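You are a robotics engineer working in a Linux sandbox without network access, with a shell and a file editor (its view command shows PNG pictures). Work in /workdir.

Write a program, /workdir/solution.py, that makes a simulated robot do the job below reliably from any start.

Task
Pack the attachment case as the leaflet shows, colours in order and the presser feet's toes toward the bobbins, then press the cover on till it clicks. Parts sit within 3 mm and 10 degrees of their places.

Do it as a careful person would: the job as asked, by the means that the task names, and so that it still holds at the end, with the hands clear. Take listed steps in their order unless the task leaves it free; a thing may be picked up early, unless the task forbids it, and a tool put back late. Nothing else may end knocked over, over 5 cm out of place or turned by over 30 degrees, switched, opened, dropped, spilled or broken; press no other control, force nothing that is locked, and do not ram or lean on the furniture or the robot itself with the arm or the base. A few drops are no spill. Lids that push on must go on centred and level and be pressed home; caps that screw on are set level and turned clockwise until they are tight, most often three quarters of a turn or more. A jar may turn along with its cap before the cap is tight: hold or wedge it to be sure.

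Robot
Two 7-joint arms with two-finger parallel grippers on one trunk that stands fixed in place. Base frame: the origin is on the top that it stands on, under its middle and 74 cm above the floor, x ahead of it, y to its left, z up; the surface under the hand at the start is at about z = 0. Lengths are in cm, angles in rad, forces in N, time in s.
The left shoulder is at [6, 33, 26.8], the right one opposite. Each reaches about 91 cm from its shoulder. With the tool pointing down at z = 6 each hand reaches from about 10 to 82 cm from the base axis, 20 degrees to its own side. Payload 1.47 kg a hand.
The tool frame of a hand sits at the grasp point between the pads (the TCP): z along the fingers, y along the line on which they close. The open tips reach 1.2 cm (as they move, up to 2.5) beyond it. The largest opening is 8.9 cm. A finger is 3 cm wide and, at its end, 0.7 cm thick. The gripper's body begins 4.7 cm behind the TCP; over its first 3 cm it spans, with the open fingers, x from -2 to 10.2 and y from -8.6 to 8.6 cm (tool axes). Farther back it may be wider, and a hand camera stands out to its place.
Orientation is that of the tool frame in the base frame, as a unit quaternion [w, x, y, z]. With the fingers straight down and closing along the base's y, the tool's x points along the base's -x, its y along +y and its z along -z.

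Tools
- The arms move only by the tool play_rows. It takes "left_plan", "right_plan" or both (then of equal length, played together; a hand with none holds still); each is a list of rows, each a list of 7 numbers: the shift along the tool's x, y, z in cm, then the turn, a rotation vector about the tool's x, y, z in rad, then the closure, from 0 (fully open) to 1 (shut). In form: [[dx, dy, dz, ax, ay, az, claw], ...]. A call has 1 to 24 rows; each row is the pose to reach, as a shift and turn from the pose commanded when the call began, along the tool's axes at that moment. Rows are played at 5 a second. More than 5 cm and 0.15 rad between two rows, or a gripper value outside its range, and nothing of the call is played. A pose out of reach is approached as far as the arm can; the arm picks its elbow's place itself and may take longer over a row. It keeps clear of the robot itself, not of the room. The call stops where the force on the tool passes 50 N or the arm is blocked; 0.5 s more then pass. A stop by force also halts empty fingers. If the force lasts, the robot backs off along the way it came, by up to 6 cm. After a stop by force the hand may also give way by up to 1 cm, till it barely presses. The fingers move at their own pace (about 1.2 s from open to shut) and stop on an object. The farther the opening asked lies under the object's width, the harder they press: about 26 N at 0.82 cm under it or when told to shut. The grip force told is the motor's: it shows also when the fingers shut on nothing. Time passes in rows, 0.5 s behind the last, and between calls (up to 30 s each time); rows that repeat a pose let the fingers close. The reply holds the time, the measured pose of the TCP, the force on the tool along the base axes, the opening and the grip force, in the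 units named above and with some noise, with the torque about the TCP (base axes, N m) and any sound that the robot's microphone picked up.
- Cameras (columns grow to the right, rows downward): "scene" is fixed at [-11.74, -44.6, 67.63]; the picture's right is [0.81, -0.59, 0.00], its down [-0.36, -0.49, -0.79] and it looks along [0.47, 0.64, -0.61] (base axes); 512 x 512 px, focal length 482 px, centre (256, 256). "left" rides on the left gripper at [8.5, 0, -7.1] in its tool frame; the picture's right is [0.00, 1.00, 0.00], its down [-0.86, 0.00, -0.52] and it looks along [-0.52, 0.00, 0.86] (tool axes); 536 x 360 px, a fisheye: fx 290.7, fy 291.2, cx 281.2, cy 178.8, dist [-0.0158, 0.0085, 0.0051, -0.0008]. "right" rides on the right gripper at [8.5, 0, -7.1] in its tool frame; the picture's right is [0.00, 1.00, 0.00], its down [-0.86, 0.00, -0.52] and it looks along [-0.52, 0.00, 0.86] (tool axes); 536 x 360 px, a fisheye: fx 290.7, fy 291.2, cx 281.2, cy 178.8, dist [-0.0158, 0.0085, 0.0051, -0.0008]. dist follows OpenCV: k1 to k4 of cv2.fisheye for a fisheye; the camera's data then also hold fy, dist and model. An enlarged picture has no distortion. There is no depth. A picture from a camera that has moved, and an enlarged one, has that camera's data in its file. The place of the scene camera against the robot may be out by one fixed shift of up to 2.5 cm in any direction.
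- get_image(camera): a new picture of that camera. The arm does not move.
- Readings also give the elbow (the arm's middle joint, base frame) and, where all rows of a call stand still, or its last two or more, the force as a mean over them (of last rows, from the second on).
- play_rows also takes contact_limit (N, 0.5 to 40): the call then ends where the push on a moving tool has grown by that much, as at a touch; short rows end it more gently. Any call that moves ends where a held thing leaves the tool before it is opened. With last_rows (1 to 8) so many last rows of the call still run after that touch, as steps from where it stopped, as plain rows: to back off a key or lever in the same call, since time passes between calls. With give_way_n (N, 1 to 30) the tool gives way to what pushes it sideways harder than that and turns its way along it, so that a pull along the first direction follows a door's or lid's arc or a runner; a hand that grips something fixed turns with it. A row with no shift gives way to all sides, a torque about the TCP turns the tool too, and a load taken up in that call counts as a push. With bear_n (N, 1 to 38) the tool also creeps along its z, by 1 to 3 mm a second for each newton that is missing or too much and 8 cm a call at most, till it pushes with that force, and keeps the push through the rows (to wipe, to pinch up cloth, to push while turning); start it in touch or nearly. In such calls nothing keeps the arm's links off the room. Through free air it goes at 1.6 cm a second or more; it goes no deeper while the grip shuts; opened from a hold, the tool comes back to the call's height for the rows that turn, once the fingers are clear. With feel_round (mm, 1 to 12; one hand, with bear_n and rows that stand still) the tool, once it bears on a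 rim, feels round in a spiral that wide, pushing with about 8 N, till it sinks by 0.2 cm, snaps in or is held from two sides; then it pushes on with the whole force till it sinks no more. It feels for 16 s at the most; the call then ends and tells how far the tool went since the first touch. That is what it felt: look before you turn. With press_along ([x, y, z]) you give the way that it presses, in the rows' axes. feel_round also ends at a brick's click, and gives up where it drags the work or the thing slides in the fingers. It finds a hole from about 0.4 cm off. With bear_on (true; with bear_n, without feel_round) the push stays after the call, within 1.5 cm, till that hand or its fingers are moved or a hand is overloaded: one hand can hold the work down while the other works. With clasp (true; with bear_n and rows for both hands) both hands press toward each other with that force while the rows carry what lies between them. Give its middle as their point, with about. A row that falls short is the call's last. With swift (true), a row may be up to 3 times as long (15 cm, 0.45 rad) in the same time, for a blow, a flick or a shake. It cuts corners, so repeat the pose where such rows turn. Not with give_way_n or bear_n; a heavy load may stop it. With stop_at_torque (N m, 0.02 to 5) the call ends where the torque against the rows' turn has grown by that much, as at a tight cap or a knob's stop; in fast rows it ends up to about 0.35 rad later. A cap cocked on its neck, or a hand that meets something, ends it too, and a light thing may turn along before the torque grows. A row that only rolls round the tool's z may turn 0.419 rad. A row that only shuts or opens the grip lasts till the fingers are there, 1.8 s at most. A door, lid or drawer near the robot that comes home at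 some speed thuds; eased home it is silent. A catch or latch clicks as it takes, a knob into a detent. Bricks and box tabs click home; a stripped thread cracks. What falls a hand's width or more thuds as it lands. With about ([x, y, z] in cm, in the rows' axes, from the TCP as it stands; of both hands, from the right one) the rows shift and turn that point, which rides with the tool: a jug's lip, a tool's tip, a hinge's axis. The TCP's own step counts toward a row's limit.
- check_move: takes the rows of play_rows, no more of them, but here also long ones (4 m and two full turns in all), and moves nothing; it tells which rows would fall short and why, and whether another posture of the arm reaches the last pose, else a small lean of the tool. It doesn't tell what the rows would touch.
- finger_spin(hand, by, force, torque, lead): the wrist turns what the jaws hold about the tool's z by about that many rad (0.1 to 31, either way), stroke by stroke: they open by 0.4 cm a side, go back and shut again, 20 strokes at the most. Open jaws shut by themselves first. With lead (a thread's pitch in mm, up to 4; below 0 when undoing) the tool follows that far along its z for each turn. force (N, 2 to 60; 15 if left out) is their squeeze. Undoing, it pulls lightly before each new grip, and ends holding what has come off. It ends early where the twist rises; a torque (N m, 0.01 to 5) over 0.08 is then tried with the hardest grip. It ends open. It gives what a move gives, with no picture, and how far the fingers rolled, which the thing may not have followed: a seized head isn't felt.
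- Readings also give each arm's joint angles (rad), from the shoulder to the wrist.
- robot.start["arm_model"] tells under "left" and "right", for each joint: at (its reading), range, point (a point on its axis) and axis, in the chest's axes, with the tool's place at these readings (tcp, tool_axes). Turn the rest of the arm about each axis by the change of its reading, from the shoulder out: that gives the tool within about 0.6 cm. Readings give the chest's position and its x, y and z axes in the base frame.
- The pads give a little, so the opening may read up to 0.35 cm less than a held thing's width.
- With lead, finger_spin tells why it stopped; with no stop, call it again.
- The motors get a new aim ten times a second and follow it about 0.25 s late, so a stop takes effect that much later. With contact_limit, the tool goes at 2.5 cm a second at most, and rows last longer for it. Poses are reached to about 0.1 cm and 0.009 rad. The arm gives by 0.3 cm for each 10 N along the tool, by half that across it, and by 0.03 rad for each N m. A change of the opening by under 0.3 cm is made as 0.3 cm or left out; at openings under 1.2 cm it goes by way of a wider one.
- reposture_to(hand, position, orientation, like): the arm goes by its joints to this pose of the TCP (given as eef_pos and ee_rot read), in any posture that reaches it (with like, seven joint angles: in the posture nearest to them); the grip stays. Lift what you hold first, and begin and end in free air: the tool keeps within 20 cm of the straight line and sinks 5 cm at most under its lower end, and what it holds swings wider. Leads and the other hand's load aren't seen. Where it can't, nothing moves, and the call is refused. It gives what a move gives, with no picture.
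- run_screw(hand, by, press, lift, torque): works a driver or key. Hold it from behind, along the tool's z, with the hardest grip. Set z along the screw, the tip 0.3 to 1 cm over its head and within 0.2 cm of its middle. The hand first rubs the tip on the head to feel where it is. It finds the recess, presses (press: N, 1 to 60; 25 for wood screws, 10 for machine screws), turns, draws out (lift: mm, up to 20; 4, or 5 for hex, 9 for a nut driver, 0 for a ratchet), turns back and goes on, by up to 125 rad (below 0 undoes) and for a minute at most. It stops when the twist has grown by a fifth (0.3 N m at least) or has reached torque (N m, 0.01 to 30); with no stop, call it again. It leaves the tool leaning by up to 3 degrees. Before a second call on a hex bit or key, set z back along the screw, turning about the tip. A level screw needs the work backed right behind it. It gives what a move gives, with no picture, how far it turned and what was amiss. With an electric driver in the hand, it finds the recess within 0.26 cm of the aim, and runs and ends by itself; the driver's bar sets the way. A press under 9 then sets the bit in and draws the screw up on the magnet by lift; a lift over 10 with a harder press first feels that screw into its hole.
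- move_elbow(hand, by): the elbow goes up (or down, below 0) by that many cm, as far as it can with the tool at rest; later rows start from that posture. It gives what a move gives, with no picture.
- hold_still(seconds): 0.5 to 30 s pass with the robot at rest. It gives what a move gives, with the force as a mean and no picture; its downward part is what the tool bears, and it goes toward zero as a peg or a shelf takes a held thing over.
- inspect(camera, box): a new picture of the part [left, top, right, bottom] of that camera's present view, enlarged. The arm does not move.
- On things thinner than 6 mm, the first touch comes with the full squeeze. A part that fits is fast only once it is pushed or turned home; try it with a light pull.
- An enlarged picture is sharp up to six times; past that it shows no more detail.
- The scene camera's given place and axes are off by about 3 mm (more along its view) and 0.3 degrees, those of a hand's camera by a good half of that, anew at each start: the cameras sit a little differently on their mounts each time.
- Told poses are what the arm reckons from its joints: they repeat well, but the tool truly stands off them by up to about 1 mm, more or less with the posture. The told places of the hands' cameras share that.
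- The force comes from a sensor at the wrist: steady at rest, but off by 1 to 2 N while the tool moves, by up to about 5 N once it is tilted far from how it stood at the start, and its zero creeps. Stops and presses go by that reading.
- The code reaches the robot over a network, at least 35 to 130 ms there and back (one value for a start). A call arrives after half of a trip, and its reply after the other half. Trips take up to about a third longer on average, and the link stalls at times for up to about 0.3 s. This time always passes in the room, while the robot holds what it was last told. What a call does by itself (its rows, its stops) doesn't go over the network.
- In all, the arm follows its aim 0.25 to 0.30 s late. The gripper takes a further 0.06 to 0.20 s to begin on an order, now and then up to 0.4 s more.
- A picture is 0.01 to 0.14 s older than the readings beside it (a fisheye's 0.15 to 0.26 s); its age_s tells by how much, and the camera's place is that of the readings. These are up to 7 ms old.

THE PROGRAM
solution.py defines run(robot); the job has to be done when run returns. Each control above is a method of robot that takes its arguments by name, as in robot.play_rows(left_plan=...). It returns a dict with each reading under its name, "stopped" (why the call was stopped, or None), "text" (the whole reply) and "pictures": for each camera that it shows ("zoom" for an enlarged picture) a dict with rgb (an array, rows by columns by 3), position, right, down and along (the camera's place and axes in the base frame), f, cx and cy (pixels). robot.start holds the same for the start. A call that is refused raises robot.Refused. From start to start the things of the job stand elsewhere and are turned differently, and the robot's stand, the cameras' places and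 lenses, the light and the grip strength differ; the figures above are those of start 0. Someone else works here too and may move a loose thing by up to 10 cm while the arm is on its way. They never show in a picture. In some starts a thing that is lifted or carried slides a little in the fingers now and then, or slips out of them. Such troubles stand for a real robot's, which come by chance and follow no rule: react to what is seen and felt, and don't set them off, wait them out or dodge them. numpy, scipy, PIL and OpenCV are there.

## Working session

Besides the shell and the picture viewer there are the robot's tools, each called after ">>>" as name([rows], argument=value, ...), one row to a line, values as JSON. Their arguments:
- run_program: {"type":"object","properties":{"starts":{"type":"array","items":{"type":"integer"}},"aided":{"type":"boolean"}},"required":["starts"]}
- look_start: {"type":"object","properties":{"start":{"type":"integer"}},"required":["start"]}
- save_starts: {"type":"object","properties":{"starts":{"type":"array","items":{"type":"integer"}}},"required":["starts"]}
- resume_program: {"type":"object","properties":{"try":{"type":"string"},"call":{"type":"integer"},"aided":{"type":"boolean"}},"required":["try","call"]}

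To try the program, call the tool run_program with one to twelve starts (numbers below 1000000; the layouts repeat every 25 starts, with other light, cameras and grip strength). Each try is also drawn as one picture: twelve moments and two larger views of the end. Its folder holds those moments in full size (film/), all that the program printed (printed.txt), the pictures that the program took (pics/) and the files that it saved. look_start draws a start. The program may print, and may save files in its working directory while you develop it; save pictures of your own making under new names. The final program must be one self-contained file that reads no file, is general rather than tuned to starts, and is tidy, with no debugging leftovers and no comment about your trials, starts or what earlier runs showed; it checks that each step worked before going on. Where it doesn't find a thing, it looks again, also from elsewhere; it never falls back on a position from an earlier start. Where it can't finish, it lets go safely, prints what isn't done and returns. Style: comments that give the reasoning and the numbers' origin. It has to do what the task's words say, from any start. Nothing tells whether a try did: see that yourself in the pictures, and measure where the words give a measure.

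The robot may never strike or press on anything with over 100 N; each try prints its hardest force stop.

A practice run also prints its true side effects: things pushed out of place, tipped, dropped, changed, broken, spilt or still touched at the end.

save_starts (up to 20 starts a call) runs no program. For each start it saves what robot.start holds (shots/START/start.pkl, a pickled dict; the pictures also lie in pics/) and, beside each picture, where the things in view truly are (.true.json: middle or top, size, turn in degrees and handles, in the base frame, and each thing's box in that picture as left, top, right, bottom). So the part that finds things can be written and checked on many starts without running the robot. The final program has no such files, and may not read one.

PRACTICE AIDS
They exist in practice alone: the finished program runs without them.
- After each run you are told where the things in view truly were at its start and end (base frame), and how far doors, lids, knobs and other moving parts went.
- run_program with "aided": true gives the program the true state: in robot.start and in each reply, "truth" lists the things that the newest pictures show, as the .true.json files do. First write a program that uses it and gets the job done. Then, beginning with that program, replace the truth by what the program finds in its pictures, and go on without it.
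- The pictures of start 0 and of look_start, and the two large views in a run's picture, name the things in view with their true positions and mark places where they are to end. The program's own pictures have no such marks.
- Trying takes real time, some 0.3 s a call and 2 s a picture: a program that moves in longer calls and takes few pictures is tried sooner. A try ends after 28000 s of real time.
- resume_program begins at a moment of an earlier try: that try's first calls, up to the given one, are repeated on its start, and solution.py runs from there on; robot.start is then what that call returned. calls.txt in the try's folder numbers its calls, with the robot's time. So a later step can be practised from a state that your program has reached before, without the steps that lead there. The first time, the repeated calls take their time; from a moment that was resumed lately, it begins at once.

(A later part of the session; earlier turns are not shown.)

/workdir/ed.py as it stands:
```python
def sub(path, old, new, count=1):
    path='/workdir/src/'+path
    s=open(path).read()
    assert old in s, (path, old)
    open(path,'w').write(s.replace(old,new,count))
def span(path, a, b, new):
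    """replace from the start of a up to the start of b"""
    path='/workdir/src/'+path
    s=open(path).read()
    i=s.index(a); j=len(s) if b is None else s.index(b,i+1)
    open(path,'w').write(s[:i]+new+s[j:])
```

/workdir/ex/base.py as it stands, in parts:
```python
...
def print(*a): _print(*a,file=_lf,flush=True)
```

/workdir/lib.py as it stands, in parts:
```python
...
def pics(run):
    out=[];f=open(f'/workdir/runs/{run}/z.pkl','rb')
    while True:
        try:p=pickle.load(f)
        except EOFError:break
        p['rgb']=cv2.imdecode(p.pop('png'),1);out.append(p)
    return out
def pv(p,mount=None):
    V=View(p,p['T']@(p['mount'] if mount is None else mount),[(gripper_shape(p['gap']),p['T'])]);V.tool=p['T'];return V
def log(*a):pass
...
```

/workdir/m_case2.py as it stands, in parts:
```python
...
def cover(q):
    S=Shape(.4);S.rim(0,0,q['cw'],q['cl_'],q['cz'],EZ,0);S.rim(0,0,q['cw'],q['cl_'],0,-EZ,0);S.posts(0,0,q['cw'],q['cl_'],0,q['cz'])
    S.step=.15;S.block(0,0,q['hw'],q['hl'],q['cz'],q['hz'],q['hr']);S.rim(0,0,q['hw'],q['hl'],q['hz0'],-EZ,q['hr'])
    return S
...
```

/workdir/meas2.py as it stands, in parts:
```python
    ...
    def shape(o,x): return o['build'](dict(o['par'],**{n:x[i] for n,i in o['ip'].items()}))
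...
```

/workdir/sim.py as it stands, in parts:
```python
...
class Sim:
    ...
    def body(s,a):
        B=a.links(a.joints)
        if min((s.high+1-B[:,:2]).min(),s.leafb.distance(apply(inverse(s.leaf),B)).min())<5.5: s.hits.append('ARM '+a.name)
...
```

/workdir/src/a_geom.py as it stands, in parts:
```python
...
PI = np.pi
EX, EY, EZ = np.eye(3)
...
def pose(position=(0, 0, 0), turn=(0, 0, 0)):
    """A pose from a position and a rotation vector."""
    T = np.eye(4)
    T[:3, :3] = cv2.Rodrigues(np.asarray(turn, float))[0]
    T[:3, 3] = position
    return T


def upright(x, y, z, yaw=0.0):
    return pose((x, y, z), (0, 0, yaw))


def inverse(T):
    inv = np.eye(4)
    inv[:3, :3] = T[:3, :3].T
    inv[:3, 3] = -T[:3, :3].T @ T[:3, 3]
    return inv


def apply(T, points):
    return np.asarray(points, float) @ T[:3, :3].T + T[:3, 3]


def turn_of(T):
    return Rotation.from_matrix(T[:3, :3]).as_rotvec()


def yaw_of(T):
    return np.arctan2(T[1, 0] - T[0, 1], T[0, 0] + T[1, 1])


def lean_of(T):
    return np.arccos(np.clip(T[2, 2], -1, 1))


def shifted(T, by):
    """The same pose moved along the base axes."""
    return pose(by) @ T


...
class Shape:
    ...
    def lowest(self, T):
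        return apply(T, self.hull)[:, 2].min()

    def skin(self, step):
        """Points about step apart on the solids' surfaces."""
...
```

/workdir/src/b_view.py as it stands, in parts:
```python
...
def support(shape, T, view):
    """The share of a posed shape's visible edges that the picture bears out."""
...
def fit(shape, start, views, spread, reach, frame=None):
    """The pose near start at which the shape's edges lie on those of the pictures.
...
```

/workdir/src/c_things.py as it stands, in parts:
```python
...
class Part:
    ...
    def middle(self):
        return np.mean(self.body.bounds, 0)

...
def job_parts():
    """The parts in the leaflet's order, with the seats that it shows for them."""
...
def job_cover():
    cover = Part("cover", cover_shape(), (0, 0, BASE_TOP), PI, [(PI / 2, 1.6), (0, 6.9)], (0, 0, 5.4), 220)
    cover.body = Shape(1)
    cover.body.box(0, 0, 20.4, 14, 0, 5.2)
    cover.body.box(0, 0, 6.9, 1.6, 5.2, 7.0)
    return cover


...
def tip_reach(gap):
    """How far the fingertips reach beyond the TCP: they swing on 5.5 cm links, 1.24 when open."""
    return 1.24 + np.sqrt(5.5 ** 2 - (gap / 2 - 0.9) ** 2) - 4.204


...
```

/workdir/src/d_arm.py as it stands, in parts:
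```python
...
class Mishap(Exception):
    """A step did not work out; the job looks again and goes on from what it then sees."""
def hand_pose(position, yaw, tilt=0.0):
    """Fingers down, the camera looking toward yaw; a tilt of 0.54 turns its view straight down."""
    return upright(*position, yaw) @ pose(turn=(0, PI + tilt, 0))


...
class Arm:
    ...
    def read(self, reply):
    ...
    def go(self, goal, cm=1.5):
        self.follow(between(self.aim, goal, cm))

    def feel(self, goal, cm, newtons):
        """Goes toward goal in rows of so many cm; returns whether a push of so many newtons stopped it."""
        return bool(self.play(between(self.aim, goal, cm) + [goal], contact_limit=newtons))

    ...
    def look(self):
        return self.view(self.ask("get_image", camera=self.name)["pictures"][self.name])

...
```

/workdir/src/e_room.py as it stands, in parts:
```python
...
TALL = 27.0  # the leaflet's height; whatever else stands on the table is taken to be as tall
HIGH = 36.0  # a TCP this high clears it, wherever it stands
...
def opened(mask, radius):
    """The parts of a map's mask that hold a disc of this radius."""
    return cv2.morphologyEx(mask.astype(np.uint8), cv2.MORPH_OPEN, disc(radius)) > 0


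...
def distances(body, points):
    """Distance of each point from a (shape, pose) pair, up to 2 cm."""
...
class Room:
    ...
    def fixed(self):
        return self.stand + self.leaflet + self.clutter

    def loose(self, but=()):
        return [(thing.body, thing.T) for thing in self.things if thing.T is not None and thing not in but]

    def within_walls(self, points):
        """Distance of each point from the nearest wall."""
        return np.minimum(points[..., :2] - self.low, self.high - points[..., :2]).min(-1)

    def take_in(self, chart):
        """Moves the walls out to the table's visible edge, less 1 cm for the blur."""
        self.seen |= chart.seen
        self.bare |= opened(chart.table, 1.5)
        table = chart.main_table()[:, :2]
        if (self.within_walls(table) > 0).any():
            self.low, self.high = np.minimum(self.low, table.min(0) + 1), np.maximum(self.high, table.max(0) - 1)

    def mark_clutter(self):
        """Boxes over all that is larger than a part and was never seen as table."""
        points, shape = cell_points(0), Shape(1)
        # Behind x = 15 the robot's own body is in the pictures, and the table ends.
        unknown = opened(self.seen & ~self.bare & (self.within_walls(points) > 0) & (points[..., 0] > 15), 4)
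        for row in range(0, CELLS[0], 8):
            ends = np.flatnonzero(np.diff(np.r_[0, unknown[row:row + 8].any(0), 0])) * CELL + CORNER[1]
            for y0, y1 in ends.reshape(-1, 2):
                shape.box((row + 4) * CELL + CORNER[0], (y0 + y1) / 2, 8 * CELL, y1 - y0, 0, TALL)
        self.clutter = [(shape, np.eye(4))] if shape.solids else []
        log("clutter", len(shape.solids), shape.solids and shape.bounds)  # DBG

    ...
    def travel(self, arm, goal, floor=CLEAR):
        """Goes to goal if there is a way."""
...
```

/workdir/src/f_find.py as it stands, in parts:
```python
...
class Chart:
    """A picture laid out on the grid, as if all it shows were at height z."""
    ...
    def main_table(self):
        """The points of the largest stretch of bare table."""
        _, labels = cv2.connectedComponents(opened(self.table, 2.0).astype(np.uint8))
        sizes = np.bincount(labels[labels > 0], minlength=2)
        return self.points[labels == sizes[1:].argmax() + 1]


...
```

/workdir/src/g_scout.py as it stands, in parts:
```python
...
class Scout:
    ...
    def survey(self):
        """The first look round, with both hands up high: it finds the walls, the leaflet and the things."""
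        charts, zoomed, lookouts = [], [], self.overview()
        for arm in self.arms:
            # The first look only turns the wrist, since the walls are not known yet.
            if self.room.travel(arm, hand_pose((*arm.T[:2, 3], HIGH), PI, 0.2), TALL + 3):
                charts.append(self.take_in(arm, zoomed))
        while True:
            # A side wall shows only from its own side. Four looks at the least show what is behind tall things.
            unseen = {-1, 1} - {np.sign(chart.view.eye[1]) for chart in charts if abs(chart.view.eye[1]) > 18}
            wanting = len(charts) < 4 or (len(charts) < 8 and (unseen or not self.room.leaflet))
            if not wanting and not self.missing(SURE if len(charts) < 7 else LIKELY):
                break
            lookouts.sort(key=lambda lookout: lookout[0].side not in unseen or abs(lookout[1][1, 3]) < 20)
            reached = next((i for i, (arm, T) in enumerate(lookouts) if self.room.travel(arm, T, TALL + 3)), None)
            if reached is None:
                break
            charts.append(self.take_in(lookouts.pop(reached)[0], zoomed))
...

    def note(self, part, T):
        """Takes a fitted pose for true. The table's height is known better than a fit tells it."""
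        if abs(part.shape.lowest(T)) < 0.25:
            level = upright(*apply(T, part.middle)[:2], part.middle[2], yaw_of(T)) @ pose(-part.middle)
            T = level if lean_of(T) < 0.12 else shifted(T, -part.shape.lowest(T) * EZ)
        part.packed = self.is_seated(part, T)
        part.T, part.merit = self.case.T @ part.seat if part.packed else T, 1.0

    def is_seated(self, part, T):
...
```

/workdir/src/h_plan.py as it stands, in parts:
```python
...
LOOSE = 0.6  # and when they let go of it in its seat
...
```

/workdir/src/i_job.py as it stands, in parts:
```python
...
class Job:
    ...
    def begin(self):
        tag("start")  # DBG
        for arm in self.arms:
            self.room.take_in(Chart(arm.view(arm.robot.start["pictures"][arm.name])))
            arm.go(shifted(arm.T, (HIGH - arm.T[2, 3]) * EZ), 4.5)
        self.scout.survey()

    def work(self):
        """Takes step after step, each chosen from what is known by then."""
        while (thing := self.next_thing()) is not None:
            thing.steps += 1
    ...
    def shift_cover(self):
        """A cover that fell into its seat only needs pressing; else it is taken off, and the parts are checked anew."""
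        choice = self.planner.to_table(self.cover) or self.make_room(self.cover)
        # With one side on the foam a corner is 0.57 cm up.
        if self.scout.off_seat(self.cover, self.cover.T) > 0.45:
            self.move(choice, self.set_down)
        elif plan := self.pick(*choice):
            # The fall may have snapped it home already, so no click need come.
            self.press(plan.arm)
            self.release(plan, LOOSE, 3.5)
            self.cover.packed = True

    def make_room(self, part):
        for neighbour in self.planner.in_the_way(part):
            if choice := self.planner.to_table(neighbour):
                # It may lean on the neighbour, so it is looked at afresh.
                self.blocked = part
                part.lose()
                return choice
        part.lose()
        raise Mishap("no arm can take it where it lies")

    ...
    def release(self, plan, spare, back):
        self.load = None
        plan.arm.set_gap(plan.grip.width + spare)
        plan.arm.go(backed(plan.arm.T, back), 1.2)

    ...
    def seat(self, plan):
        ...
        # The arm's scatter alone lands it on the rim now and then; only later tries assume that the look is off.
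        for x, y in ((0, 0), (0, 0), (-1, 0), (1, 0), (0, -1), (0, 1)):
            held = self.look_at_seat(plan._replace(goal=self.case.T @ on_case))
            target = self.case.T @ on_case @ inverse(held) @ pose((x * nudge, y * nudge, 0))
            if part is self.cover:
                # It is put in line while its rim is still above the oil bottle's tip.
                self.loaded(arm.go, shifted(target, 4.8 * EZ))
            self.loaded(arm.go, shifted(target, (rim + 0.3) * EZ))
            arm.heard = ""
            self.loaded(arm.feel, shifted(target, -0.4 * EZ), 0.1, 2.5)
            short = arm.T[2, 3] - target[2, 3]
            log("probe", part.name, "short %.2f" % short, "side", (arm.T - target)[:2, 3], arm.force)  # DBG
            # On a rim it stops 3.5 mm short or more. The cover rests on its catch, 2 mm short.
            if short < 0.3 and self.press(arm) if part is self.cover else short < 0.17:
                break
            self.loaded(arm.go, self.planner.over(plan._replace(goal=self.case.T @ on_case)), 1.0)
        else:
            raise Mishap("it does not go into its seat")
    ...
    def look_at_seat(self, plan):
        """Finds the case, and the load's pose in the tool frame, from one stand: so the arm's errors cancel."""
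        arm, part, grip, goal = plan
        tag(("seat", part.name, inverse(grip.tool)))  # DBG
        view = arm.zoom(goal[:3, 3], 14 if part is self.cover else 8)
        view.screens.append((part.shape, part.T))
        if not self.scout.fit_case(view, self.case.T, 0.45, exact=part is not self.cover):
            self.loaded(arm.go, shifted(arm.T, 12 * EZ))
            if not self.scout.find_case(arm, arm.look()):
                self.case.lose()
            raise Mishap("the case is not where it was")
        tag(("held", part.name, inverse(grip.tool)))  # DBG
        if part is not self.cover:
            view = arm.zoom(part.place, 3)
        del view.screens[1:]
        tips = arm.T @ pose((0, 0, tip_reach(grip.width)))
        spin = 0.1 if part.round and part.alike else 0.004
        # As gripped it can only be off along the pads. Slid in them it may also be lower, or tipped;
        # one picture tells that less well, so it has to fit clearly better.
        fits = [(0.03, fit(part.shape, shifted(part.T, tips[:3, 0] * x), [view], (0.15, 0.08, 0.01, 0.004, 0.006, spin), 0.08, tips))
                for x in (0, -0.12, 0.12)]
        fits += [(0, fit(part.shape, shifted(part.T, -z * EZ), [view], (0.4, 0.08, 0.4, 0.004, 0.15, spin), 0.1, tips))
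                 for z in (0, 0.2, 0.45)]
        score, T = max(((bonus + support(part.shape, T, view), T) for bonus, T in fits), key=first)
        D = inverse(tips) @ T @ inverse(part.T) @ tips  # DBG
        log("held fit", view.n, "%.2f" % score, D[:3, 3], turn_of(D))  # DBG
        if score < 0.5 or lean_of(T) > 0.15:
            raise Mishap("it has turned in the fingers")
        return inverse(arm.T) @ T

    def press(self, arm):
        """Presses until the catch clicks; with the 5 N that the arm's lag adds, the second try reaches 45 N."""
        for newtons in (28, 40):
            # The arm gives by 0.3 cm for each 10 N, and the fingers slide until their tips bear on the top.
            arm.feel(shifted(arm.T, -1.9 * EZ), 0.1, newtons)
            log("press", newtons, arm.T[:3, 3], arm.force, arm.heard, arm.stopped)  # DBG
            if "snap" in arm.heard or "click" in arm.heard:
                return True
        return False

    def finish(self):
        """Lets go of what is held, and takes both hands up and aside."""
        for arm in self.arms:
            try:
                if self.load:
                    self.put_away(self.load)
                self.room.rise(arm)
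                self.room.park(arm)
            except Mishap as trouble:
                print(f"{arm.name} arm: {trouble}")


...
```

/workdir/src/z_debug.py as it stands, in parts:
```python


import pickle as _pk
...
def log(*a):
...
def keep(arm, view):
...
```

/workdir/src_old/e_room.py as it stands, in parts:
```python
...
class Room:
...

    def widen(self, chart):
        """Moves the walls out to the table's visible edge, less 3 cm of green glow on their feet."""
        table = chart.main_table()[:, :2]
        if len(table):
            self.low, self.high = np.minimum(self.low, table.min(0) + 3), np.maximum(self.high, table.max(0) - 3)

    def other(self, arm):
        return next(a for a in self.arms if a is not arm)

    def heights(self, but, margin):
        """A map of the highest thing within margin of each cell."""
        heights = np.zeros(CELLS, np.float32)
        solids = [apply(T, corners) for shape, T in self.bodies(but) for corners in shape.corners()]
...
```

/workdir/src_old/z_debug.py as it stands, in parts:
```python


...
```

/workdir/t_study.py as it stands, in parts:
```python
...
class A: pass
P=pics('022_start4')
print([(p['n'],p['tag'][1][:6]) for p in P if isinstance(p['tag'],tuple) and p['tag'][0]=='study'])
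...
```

```bash
cd /workdir && python - <<'E'
from ed import *
span('e_room.py','    def take_in(self, chart):','    def mark_clutter','''    def widen(self, chart):
        """Moves the walls out to the table's visible edge, less 1 cm for the blur."""
        table = chart.main_table()[:, :2]
        if (self.within_walls(table) > 0).any():
            self.low, self.high = np.minimum(self.low, table.min(0) + 1), np.maximum(self.high, table.max(0) - 1)

    def take_in(self, chart):
        self.seen |= chart.seen
        self.bare |= opened(chart.table, 1.5)
        self.widen(chart)

''')
span('g_scout.py','''        for arm in self.arms:
            # The first look only''','''        while True:''','''        for arm in self.arms:
            # The first looks only turn the wrist, since the walls are not known yet: out to its own side, then back.
            if self.room.travel(arm, hand_pose((*arm.T[:2, 3], HIGH), arm.side * PI / 2), TALL + 3):
                self.room.widen(Chart(arm.look()))
            log("walls", arm.name, self.room.low, self.room.high)  # DBG
            if self.room.travel(arm, hand_pose((*arm.T[:2, 3], HIGH), PI, 0.2), TALL + 3):
                charts.append(self.take_in(arm, zoomed))
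''')
sub('g_scout.py','''            # A side wall shows only from its own side. Four looks at the least show what is behind tall things.
''','''            # Four looks at the least, and one from each side, show what is behind tall things.
''')
span('g_scout.py','    def note(self','        part.packed = self.is_seated','''    def note(self, part, T):
        """Takes a fitted pose for true. The table's height is known better than a fit tells it."""
        points = apply(T, part.body.skin(0.4))
        borne = any(distances(body, points).min() < 0.5 for body in self.room.fixed() + self.room.loose([part]))
        if abs(part.shape.lowest(T)) < (0.25 if borne else 0.7):
            level = upright(*apply(T, part.middle)[:2], part.middle[2], yaw_of(T)) @ pose(-part.middle)
            T = level if lean_of(T) < 0.12 else shifted(T, -part.shape.lowest(T) * EZ)
''')
span('i_job.py','''        tips = arm.T @ pose((0, 0, tip_reach(grip.width)))''','''        D = inverse(tips)''','''        pads = arm.T @ pose((0, 0, tip_reach(grip.width) - 0.6))
        spin = 0.1 if part.round and part.alike else 0.004
        # As gripped it can only be off along the pads; slid in them it is lower, and may be tipped. One
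        # picture tells the two apart only by the size, so the second has to fit clearly better.
        fits = [(0.03, fit(part.shape, shifted(part.T, pads[:3, 0] * x), [view], (0.15, 0.08, 0.01, 0.004, 0.006, spin), 0.08, pads))
                for x in (0, -0.12, 0.12)]
        fits += [(0, fit(part.shape, shifted(part.T, -z * EZ), [view], (0.012, 0.08, 0.4, 0.004, 0.15, spin), 0.1, pads))
                 for z in (0, 0.2, 0.45)]
        score, T = max(((bonus + support(part.shape, T, view), T) for bonus, T in fits), key=first)
''')
sub('i_job.py','D = inverse(tips) @ T @ inverse(part.T) @ tips','D = inverse(pads) @ T @ inverse(part.T) @ pads')
sub('i_job.py','''            arm.heard = ""
''','')
span('i_job.py','    def press(self','    def finish','''    def press(self, arm):
        """Whether the cover is fast after pressing; with the 7 N that the arm's lag adds, the second try passes 45 N."""
        arm.heard = ""
        for newtons in (28, 40):
            # The arm gives by up to 0.5 cm for each 10 N, and the fingers slide until their tips bear on the top.
            arm.feel(shifted(arm.T, -2.8 * EZ), 0.15, newtons)
            log("press", newtons, arm.T[:3, 3], arm.force, arm.heard, arm.stopped)  # DBG
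            if "snap" in arm.heard or "click" in arm.heard:
                return True
        # One that was home already doesn't click. A light pull tells: the cover weighs 1 N, with the full case 7 N.
        arm.go(shifted(arm.T, 0.6 * EZ), 0.2)
        fast = arm.force[2] < -4
        log("pull", arm.force)  # DBG
        arm.feel(shifted(arm.T, -1.0 * EZ), 0.1, 2.5)
        return fast

''')
span('i_job.py','''            # The fall may have snapped''','    def make_room','''            self.cover.packed = self.press(plan.arm)
            if not self.cover.packed:
                raise Mishap("it does not click home")
            self.release(plan, LOOSE, 3.5)

''')
E
cat > tmp.py <<'E'
from lib import *
parts={p.name:p for p in job_parts()+[job_cover()]}
import re
for run in ['027_start6','027_start24','027_start12','027_start9','022_start4','023_start21','023_start23']:
    P=pics(run); L=open(f'runs/{run}/log.txt').read().split('\n')
    for i,l in enumerate(L):
        if ' held fit ' not in l: continue
        n=int(l.split()[3]); p=P[n]; V=pv(p); _,name,rel=p['tag']; part=parts[name]; T0=p['T']@rel; w=p['gap']+0.05
        pads=p['T']@pose((0,0,tip_reach(w)-0.6)); spin = 0.1 if part.round and part.alike else 0.004
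        fits = [(0.03, fit(part.shape, shifted(T0, pads[:3, 0] * x), [V], (0.15, 0.08, 0.01, 0.004, 0.006, spin), 0.08, pads)) for x in (0, -0.12, 0.12)]
        fits += [(0, fit(part.shape, shifted(T0, -z * EZ), [V], (0.012, 0.08, 0.4, 0.004, 0.15, spin), 0.1, pads)) for z in (0, 0.2, 0.45)]
        sc=[b+support(part.shape,T,V) for b,T in fits]; T=fits[int(np.argmax(sc))][1]; D=inverse(pads)@T@inverse(T0)@pads
        v=re.findall(r'\[([^\]]*)\]',l); d=np.array(v[0].split(),float); r=np.array(v[1].split(),float)
        nxt=next((m for m in L[i+1:i+4] if 'probe' in m or 'MISHAP' in m),'')
        if abs(D[:3,3]-d).max()>0.035 or abs(turn_of(D)[1])>0.02 or abs(d[2])>0.1: print(run[:11],n,name[:12],'old',d[::2],r[1],'new',D[::2,3][:2],'%.3f'%turn_of(D)[1],'A %.2f B %.2f'%(max(sc[:3]),max(sc[3:])),nxt[nxt.find('short'):][:10])
E
python tmp.py
```

```text
027_start6 45 yellow bobbi old [ 0.119 -0.11 ] 0.004 new [ 0.024 -0.007] -0.006 A 0.87 B 0.82 short 0.77
027_start6 47 yellow bobbi old [ 0.121 -0.112] 0.005 new [ 0.023 -0.007] -0.006 A 0.88 B 0.83 short 0.65
027_start6 49 yellow bobbi old [ 0.116 -0.106] 0.005 new [ 0.023 -0.007] -0.005 A 0.87 B 0.81 short 0.76
027_start6 51 yellow bobbi old [ 0.118 -0.108] 0.006 new [ 0.022 -0.006] -0.005 A 0.87 B 0.83 short 0.08
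027_start24 50 zip foot old [-0.05   0.302] -0.002 new [-0.01   0.251] -0.012 A 0.69 B 0.83 short 0.21
027_start24 52 zip foot old [-0.05   0.299] -0.002 new [-0.01   0.249] -0.012 A 0.74 B 0.81 short 0.23
027_start24 54 zip foot old [-0.049  0.296] -0.002 new [-0.009  0.247] -0.011 A 0.74 B 0.83 short -0.0
027_start24 95 bobbin case old [ 0.114 -0.175] 0.001 new [ 0.021 -0.076] -0.005 A 0.72 B 0.79 short -0.0
027_start24 157 oil bottle old [ 0.123 -0.171] 0.008 new [ 0.028 -0.065] 0.017 A 0.55 B 0.65 short 0.01
027_start12 68 bobbin case old [-0.065  0.196] 0.0 new [-0.016  0.137] -0.001 A 0.63 B 0.79 short 0.00
027_start12 89 purple needl old [-0.004  0.28 ] 0.012 new [-0.002  0.267] 0.015 A 0.51 B 0.88 short 0.04
027_start9 80 orange needl old [0.007 0.004] 0.027 new [-0.003 -0.003] 0.027 A 0.86 B 0.87 short 0.02
027_start9 92 seam guide old [ 0.028 -0.023] 0.035 new [ 0.001 -0.016] 0.033 A 0.75 B 0.75 short 0.06
022_start4 67 zip foot old [ 0.057 -0.091] 0.002 new [-0.038  0.001] 0.000 A 0.90 B 0.87 short 0.02
022_start4 92 zip foot old [-0.018  0.295] -0.001 new [-0.005  0.28 ] -0.004 A 0.70 B 0.81 short -0.0
022_start4 97 zip foot old [0.025 0.336] -0.008 new [0.002 0.37 ] -0.002 A 0.55 B 0.81 short -0.0
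022_start4 107 zip foot old [-0.01   0.575] -0.021 new [-0.005  0.585] -0.019 A 0.50 B 0.82 short -0.0
023_start21 40 yellow bobbi old [ 0.045 -0.07 ] -0.005 new [-0.008 -0.008] -0.008 A 0.88 B 0.87 short 0.05
023_start21 102 orange needl old [ 0.026 -0.005] 0.05 new [-0.002 -0.008] 0.051 A 0.82 B 0.88 short -0.0
023_start21 114 seam guide old [ 0.031 -0.061] 0.027 new [-0.031 -0.004] 0.001 A 0.78 B 0.78 short 0.02
023_start23 69 orange needl old [ 0.    -0.114] 0.024 new [-0.003 -0.129] 0.029 A 0.87 B 0.92 short -0.0
```

```bash
cd /workdir && wc -l src/*.py && ls && cat build.py && cat sim.py | head -150
```

```text
   269 src/a_geom.py
   166 src/b_view.py
   222 src/c_things.py
   245 src/d_arm.py
   288 src/e_room.py
   303 src/f_find.py
   385 src/g_scout.py
   254 src/h_plan.py
   305 src/i_job.py
    13 src/z_debug.py
  2450 total
build.py
dev.py
ed.py
ex
kin_test.py
lib.py
m_case.py
m_case2.py
m_parts.py
m_parts2.py
maps.py
meas.py
meas2.py
mont.py
pics
runs
shots
sim.py
solution.py
src
src_old
start0
t_blob.py
t_cal.py
t_cal2.py
t_case.py
t_case2.py
t_case3.py
t_cls.py
t_fall.py
t_fing.py
t_grip.py
t_hand.py
t_held.py
t_leaf.py
t_links.py
t_odd.py
t_off.py
t_seat.py
t_shift.py
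t_study.py
t_tumble.py
t_wall.py
tmp.py
v
import glob,sys
mode=sys.argv[1] if len(sys.argv)>1 else 'debug'
files=sorted(glob.glob('/workdir/src/[a-y]_*.py'))
if mode=='final':
    out=''.join(l for f in files for l in open(f) if not l.rstrip().endswith('# DBG'))
else:
    out=''.join(open(f).read() for f in files+['/workdir/src/z_debug.py']+sys.argv[2:])
compile(out,'solution.py','exec')
open('/workdir/solution.py','w').write(out);print(mode,out.count('\n'),'lines')
"""Kinematic stand-in for the robot, with true poses for perception: checks the planner on all layouts."""
from lib import *
import lib, sys, time, traceback
LOG=[]
def _log(*a): LOG.append(' '.join(str(x) for x in a))
lib.log=_log; lib.keep=lambda *a:None
class Ref(Exception): pass
class Dummy: n=0; screens=[]
class Sim:
    Refused=Ref
    def __init__(s,n,rng,slip,at=None,moves=0):
        s.start=load(n if at is None else 21 if at[1]<0 else 9 if at[0]<30 else 0); s.rng=rng; s.slip=slip; s.t=0; s.hits=[]; s.drops=0
        tr=truth(n); s.parts=job_parts(); s.cover=job_cover(); s.case=job_case(s.parts)
        P=lambda t: upright(*t['centre'][:2],0,np.radians(t['yaw']))
        by=lambda k:[t for t in tr if t['name'].endswith(k)]
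        s.case.T=P(by('attachment case')[0]) if by('attachment case') else upright(26,{6:8.5,12:13.5}[n%25],0,-PI/2)
        c=s.case.T[:3,3]
        s.cover.T=P(by('cover')[0]) if by('cover') else upright(c[0]-8,c[1]+31,0,-1.5)
        pools={k:[t for t in by(k) if norm(np.array(t['centre'])-c)<70] for k in('plastic bobbin','bobbin case','pack','zip foot','gliding foot','hemming foot','oil bottle','seam guide')}
        for p in s.parts:
            k='plastic bobbin' if p.on_peg else 'pack' if p.lettered else p.name
            p.T=P(pools[k].pop(0)) if pools[k] else None
        for p in s.parts:
            while p.T is None:
                T=upright(c[0]+rng.uniform(-5,10),c[1]+rng.uniform(-45,-20),0,rng.uniform(-3,3))
                if all(q.T is None or norm((q.T-T)[:3,3])>6 for q in s.parts): p.T=T
        lf=by('case leaflet'); s.leaf=P(lf[0])@pose((0,-9.75,0)) if lf else upright(c[0]+16,c[1],0,-PI/2)
        s.things=[s.case,s.cover,*s.parts]; s.stand=stand_shape(); s.leafb=leaflet_body(); s.moves=moves
        if at is not None:
            d=np.r_[np.array(at)-c[:2],0]; c=c+d; s.leaf=shifted(s.leaf,d)
            for t in s.things: t.T=shifted(t.T,d)
        s.low,s.high=np.array([-np.inf,c[1]-98]),c[:2]+(37.5,64.5)
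        s.arms={k:Arm(s,k) for k in('left','right')}; s.held=None
        for a in s.arms.values(): a.limits=np.array(s.start['arm_model'][a.name]['range']).T+np.array([[-1],[1]])*OFF_STOPS*0.9; a.T=a.chain(a.joints)[0]
        s.stand=stand_shape(); s.leafb=leaflet_body(); s.maxj3=0
    def free(s,p,gap):
        pts=apply(p.T,p.body.skin(0.5))
        return pts[:,0].min()>-5 and all(b.distance(apply(inverse(T),pts)).min()>gap for b,T in [(q.body,q.T) for q in s.things if q is not p]+[(s.leafb,s.leaf),(s.stand,np.eye(4))])
    def push(s,p):
        T=p.T
        for k in range(100):
            a=s.rng.uniform(-PI,PI); p.T=shifted(turned(T,T[:3,3],s.rng.uniform(-0.4,0.4)*EZ),s.rng.uniform(6,10)*np.array([np.cos(a),np.sin(a),0]))
            if s.free(p,0.5): _log('SIMMOVE',p.name,p.place); return
        p.T=T
    def reply(s,stopped=None,heard=None):
        r=dict(stopped=stopped,heard=heard,time=s.t,text='every row is in reach')
        for k,a in s.arms.items():
            q=Rotation.from_matrix(a.T[:3,:3]).as_quat()
            r.update({k+'_eef_pos':a.T[:3,3],k+'_ee_rot':q[[3,0,1,2]],k+'_joint angles':a.joints,k+'_finger_gap':a.gap,k+'_contact_force':np.zeros(3)})
        return r
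    def floor(s,p):
        l=apply(inverse(s.case.T),p.place)
        if not within(l[0],l[1],21,14.6): return 0
        return p.seat[2,3] if norm(l[:2]-p.seat[:2,3])<0.2 and lean_of(p.T)<0.1 else FOAM_TOP
    def settle(s,p,tumble=False):
        m=p.place
        for k in range(200):
            if tumble and p is not s.cover:
                st=stances(p,False); S=upright(0,0,0,s.rng.uniform(-PI,PI))@st[s.rng.integers(min(len(st),6))]; at=m+s.rng.normal(0,2.5,3)
            else:
                at=m; d=-p.T[2,:3]; lim=0.7 if not p.on_peg else 1.1
                if p.on_peg and d[2]>0: p.T=turned(p.T,m,PI*p.T[:3,0]); d=-p.T[2,:3]
                e=ConvexHull(p.body.hull).equations[:,:3]; best=-EZ if lean_of(p.T)<lim else e[(e@d).argmax()]
                w=p.T[:3,:3]@best; S=turned(p.T,m,unit(np.cross(w,-EZ)+1e-9)*np.arccos(np.clip(-w[2],-1,1)))
                if tumble: at=m+s.rng.normal(0,0.3*k,3)
            p.T=shifted(S,at-apply(S,p.middle)); p.T=shifted(p.T,(s.floor(p)-p.body.lowest(p.T))*EZ)
            pts=apply(p.T,p.body.skin(0.3))
            if not tumble or (p.place[0]>5 and all(b.distance(apply(inverse(T),pts)).min()>-0.02 for b,T in [(q.body,q.T) for q in s.things if q is not p]+[(s.leafb,s.leaf),(s.stand,np.eye(4))])): break
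        if tumble: _log('SIMDROP',p.name,p.place,'lean %.2f'%lean_of(p.T),'floor',s.floor(p))
    def play_rows(s,contact_limit=None,**pl):
        (k,rows),=pl.items(); a=s.arms[k[:-5]]; T0=a.T; assert len(rows)<=24; last=np.eye(4)
        for r in rows:
            st=pose(r[:3],r[3:6]); assert norm((st-last)[:3,3])<=5 and norm(turn_of(inverse(last)@st))<=0.15; last=st
            T=T0@st; q=a.solve(a.joints,T,12); s.t+=0.2
            if q is None: s.hits.append('IK '+a.name); _log('IKFAIL',a.joints,(T-a.T)[:3,3]); return s.reply()
            a.joints=q; a.T=T; s.body(a); want=OPEN*(1-r[6]); s.maxj3=max(s.maxj3,abs(q[2]))
            if s.held and s.held[0] is a:
                _,p,rel=s.held; p.T=T@rel
                if want>a.gap: s.held=None; s.settle(p)
                elif contact_limit and min(p.body.lowest(p.T)-s.floor(p),gripper_shape(a.gap).lowest(T))<=0.02: return s.reply('as was asked','snap' if contact_limit>10 else None)
                elif not contact_limit and p.body.lowest(p.T)>1.9 and s.rng.random()<s.slip/25 and s.drops<4:
                    s.held=None; s.drops+=1; s.settle(p,True); a.gap=want; return s.reply('the held thing left the tool')
            if not(s.held and s.held[0] is a):
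                for p in s.things[1:]:
                    if want<a.gap and norm(p.place-T[:3,3])<5:
                        l=apply(inverse(T@pose((0,0,tip_reach(want+0.8))))@p.T,p.body.skin(0.15)); l=l[(abs(l[:,0])<1.5)&(l[:,2]<0)&(abs(l[:,1])<a.gap/2)]
                        if len(l) and np.ptp(l[:,1])>want: s.held=(a,p,inverse(T)@p.T); want=np.ptp(l[:,1])-0.1; break
                a.gap=want
            pts=apply(T,hand_points(round(a.gap,1),1.0)); mine=s.held[1] if s.held else None
            if pts[:,2].min()<-0.25: s.hits.append('table')
            for name,b,B in [(q.name,q.body,q.T) for q in s.things if q is not mine]+[('leaflet',s.leafb,s.leaf),('stand',s.stand,np.eye(4))]:
                l=apply(inverse(B),pts); lo,hi=b.bounds; l=l[((l>lo)&(l<hi)).all(1)]
                if len(l) and b.distance(l).min()<-0.1: s.hits.append(name); _log('HIT',name)
        return s.reply()
    def check_move(s,**pl): return s.reply()
    def reposture_to(s,hand,position,orientation,like):
        a=s.arms[hand]; q=a.solve(np.array(like),a.T,20,np.arange(7)!=2); s.t+=1.2
        if q is None: raise Ref('no')
        a.joints=q; s.body(a); return s.reply()
    def body(s,a):
        B=a.links(a.joints)
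        if min((s.high+1-B[:,:2]).min(),s.leafb.distance(apply(inverse(s.leaf),B)).min())<5.5: s.hits.append('ARM '+a.name)
    def move_elbow(s,hand,by):
        a=s.arms[hand]; q=a.posture(a.T)
        if q is not None: a.joints=q
        return s.reply()
def patch(sim):
    true=lambda sc,t: sim.things[sc.room.things.index(t)]
    Arm.zoom=lambda *a: Dummy()
    Scout.screened=lambda s,v,*a:v
    def begin(job):
        sc=job.scout
        for a in job.arms: a.read(sim.reply()); a.go(shifted(a.T,(HIGH-a.T[2,3])*EZ),4.5)
        for t in sc.room.things: t.T,t.merit=true(sc,t).T,1.0
        r=sc.room; r.low,r.high,r.leaflet=sim.low,sim.high,[(leaflet_body(),sim.leaf)]; r.bare[:]=True; sc.untouched=False
    Job.begin=begin
    def take_in(sc,arm,zoomed):
        V=View(sim.start['pictures'][arm.name],arm.T@MOUNT,[(gripper_shape(arm.gap),arm.T),(sim.leafb,sim.leaf)])
        for t in sc.missing():
            if V.sees(true(sc,t).place[None])[0]: t.T,t.merit=true(sc,t).T,(0.5 if t in sc.parts else 1)
    Scout.take_in=take_in; Room.mark_clutter=lambda s:None
    def seated(sc,part,T): return norm(apply(T, part.shape.hull) - apply(sc.seat_for(part, T), part.shape.hull)).max() < 0.2
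    Scout.seated=seated
    def by_seat(sc,p,v):
        T=true(sc,p).T; return float(sc.off_seat(p,T)<0.8),T
    Scout.by_seat=by_seat
    def study_cover(sc):
        n=len(list(islice(sc.visit(sc.around(sc.cover.last_seen*(1,1,0)+7*EZ,30)),2)))
        if n<2: sim.hits.append('cviews%d'%n)
        if norm((sim.cover.place-sc.cover.last_seen)[:2])>6: return False
        sc.cover.T,sc.cover.merit=sim.cover.T,1.0; return True
    Scout.study_cover=study_cover
    def study(sc,p):
        n=len(list(islice(sc.visit(sc.around(p.place,21)),2))); _log('study views',n)
        if n<2: sim.hits.append('views%d'%n)
        sc.note(p,true(sc,p).T)
    Scout.study=study
    def see_again(sc,arm,p):
        t=true(sc,p)
        if p.steps<=(2 if p is sc.cover else 1) and t.standing and t.T[2,3]<0.1 and sim.rng.random()<sim.moves: sim.push(t)
        return (p.aligned(t.T,p.T) if p.standing else t.T) if norm(t.place-p.place)<1.5 else None
    Scout.see_again=see_again
    Scout.fit_case=lambda *a,**k:True
    def cal(sc,arm):
        n=0;way=-np.sign(arm.twist(arm.T))
        for tw,ti,d in ((-2.2,0.5,26),(-1.1,0.1,22),(0,0.5,20),(1.1,0.1,28),(2.2,0.4,23)):
            n+=any(sc.room.posture(arm,T) is not None and sc.room.travel(arm,T) for T in (arm.aimed(sc.case.place,way*tw,t,d) for t in (ti,-0.15,0.9)))
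        arm.calibrated=True; arm.mount=MOUNT.copy()
        if n<4: sim.hits.append('cal%d'%n)
    Scout.calibrate=cal
```

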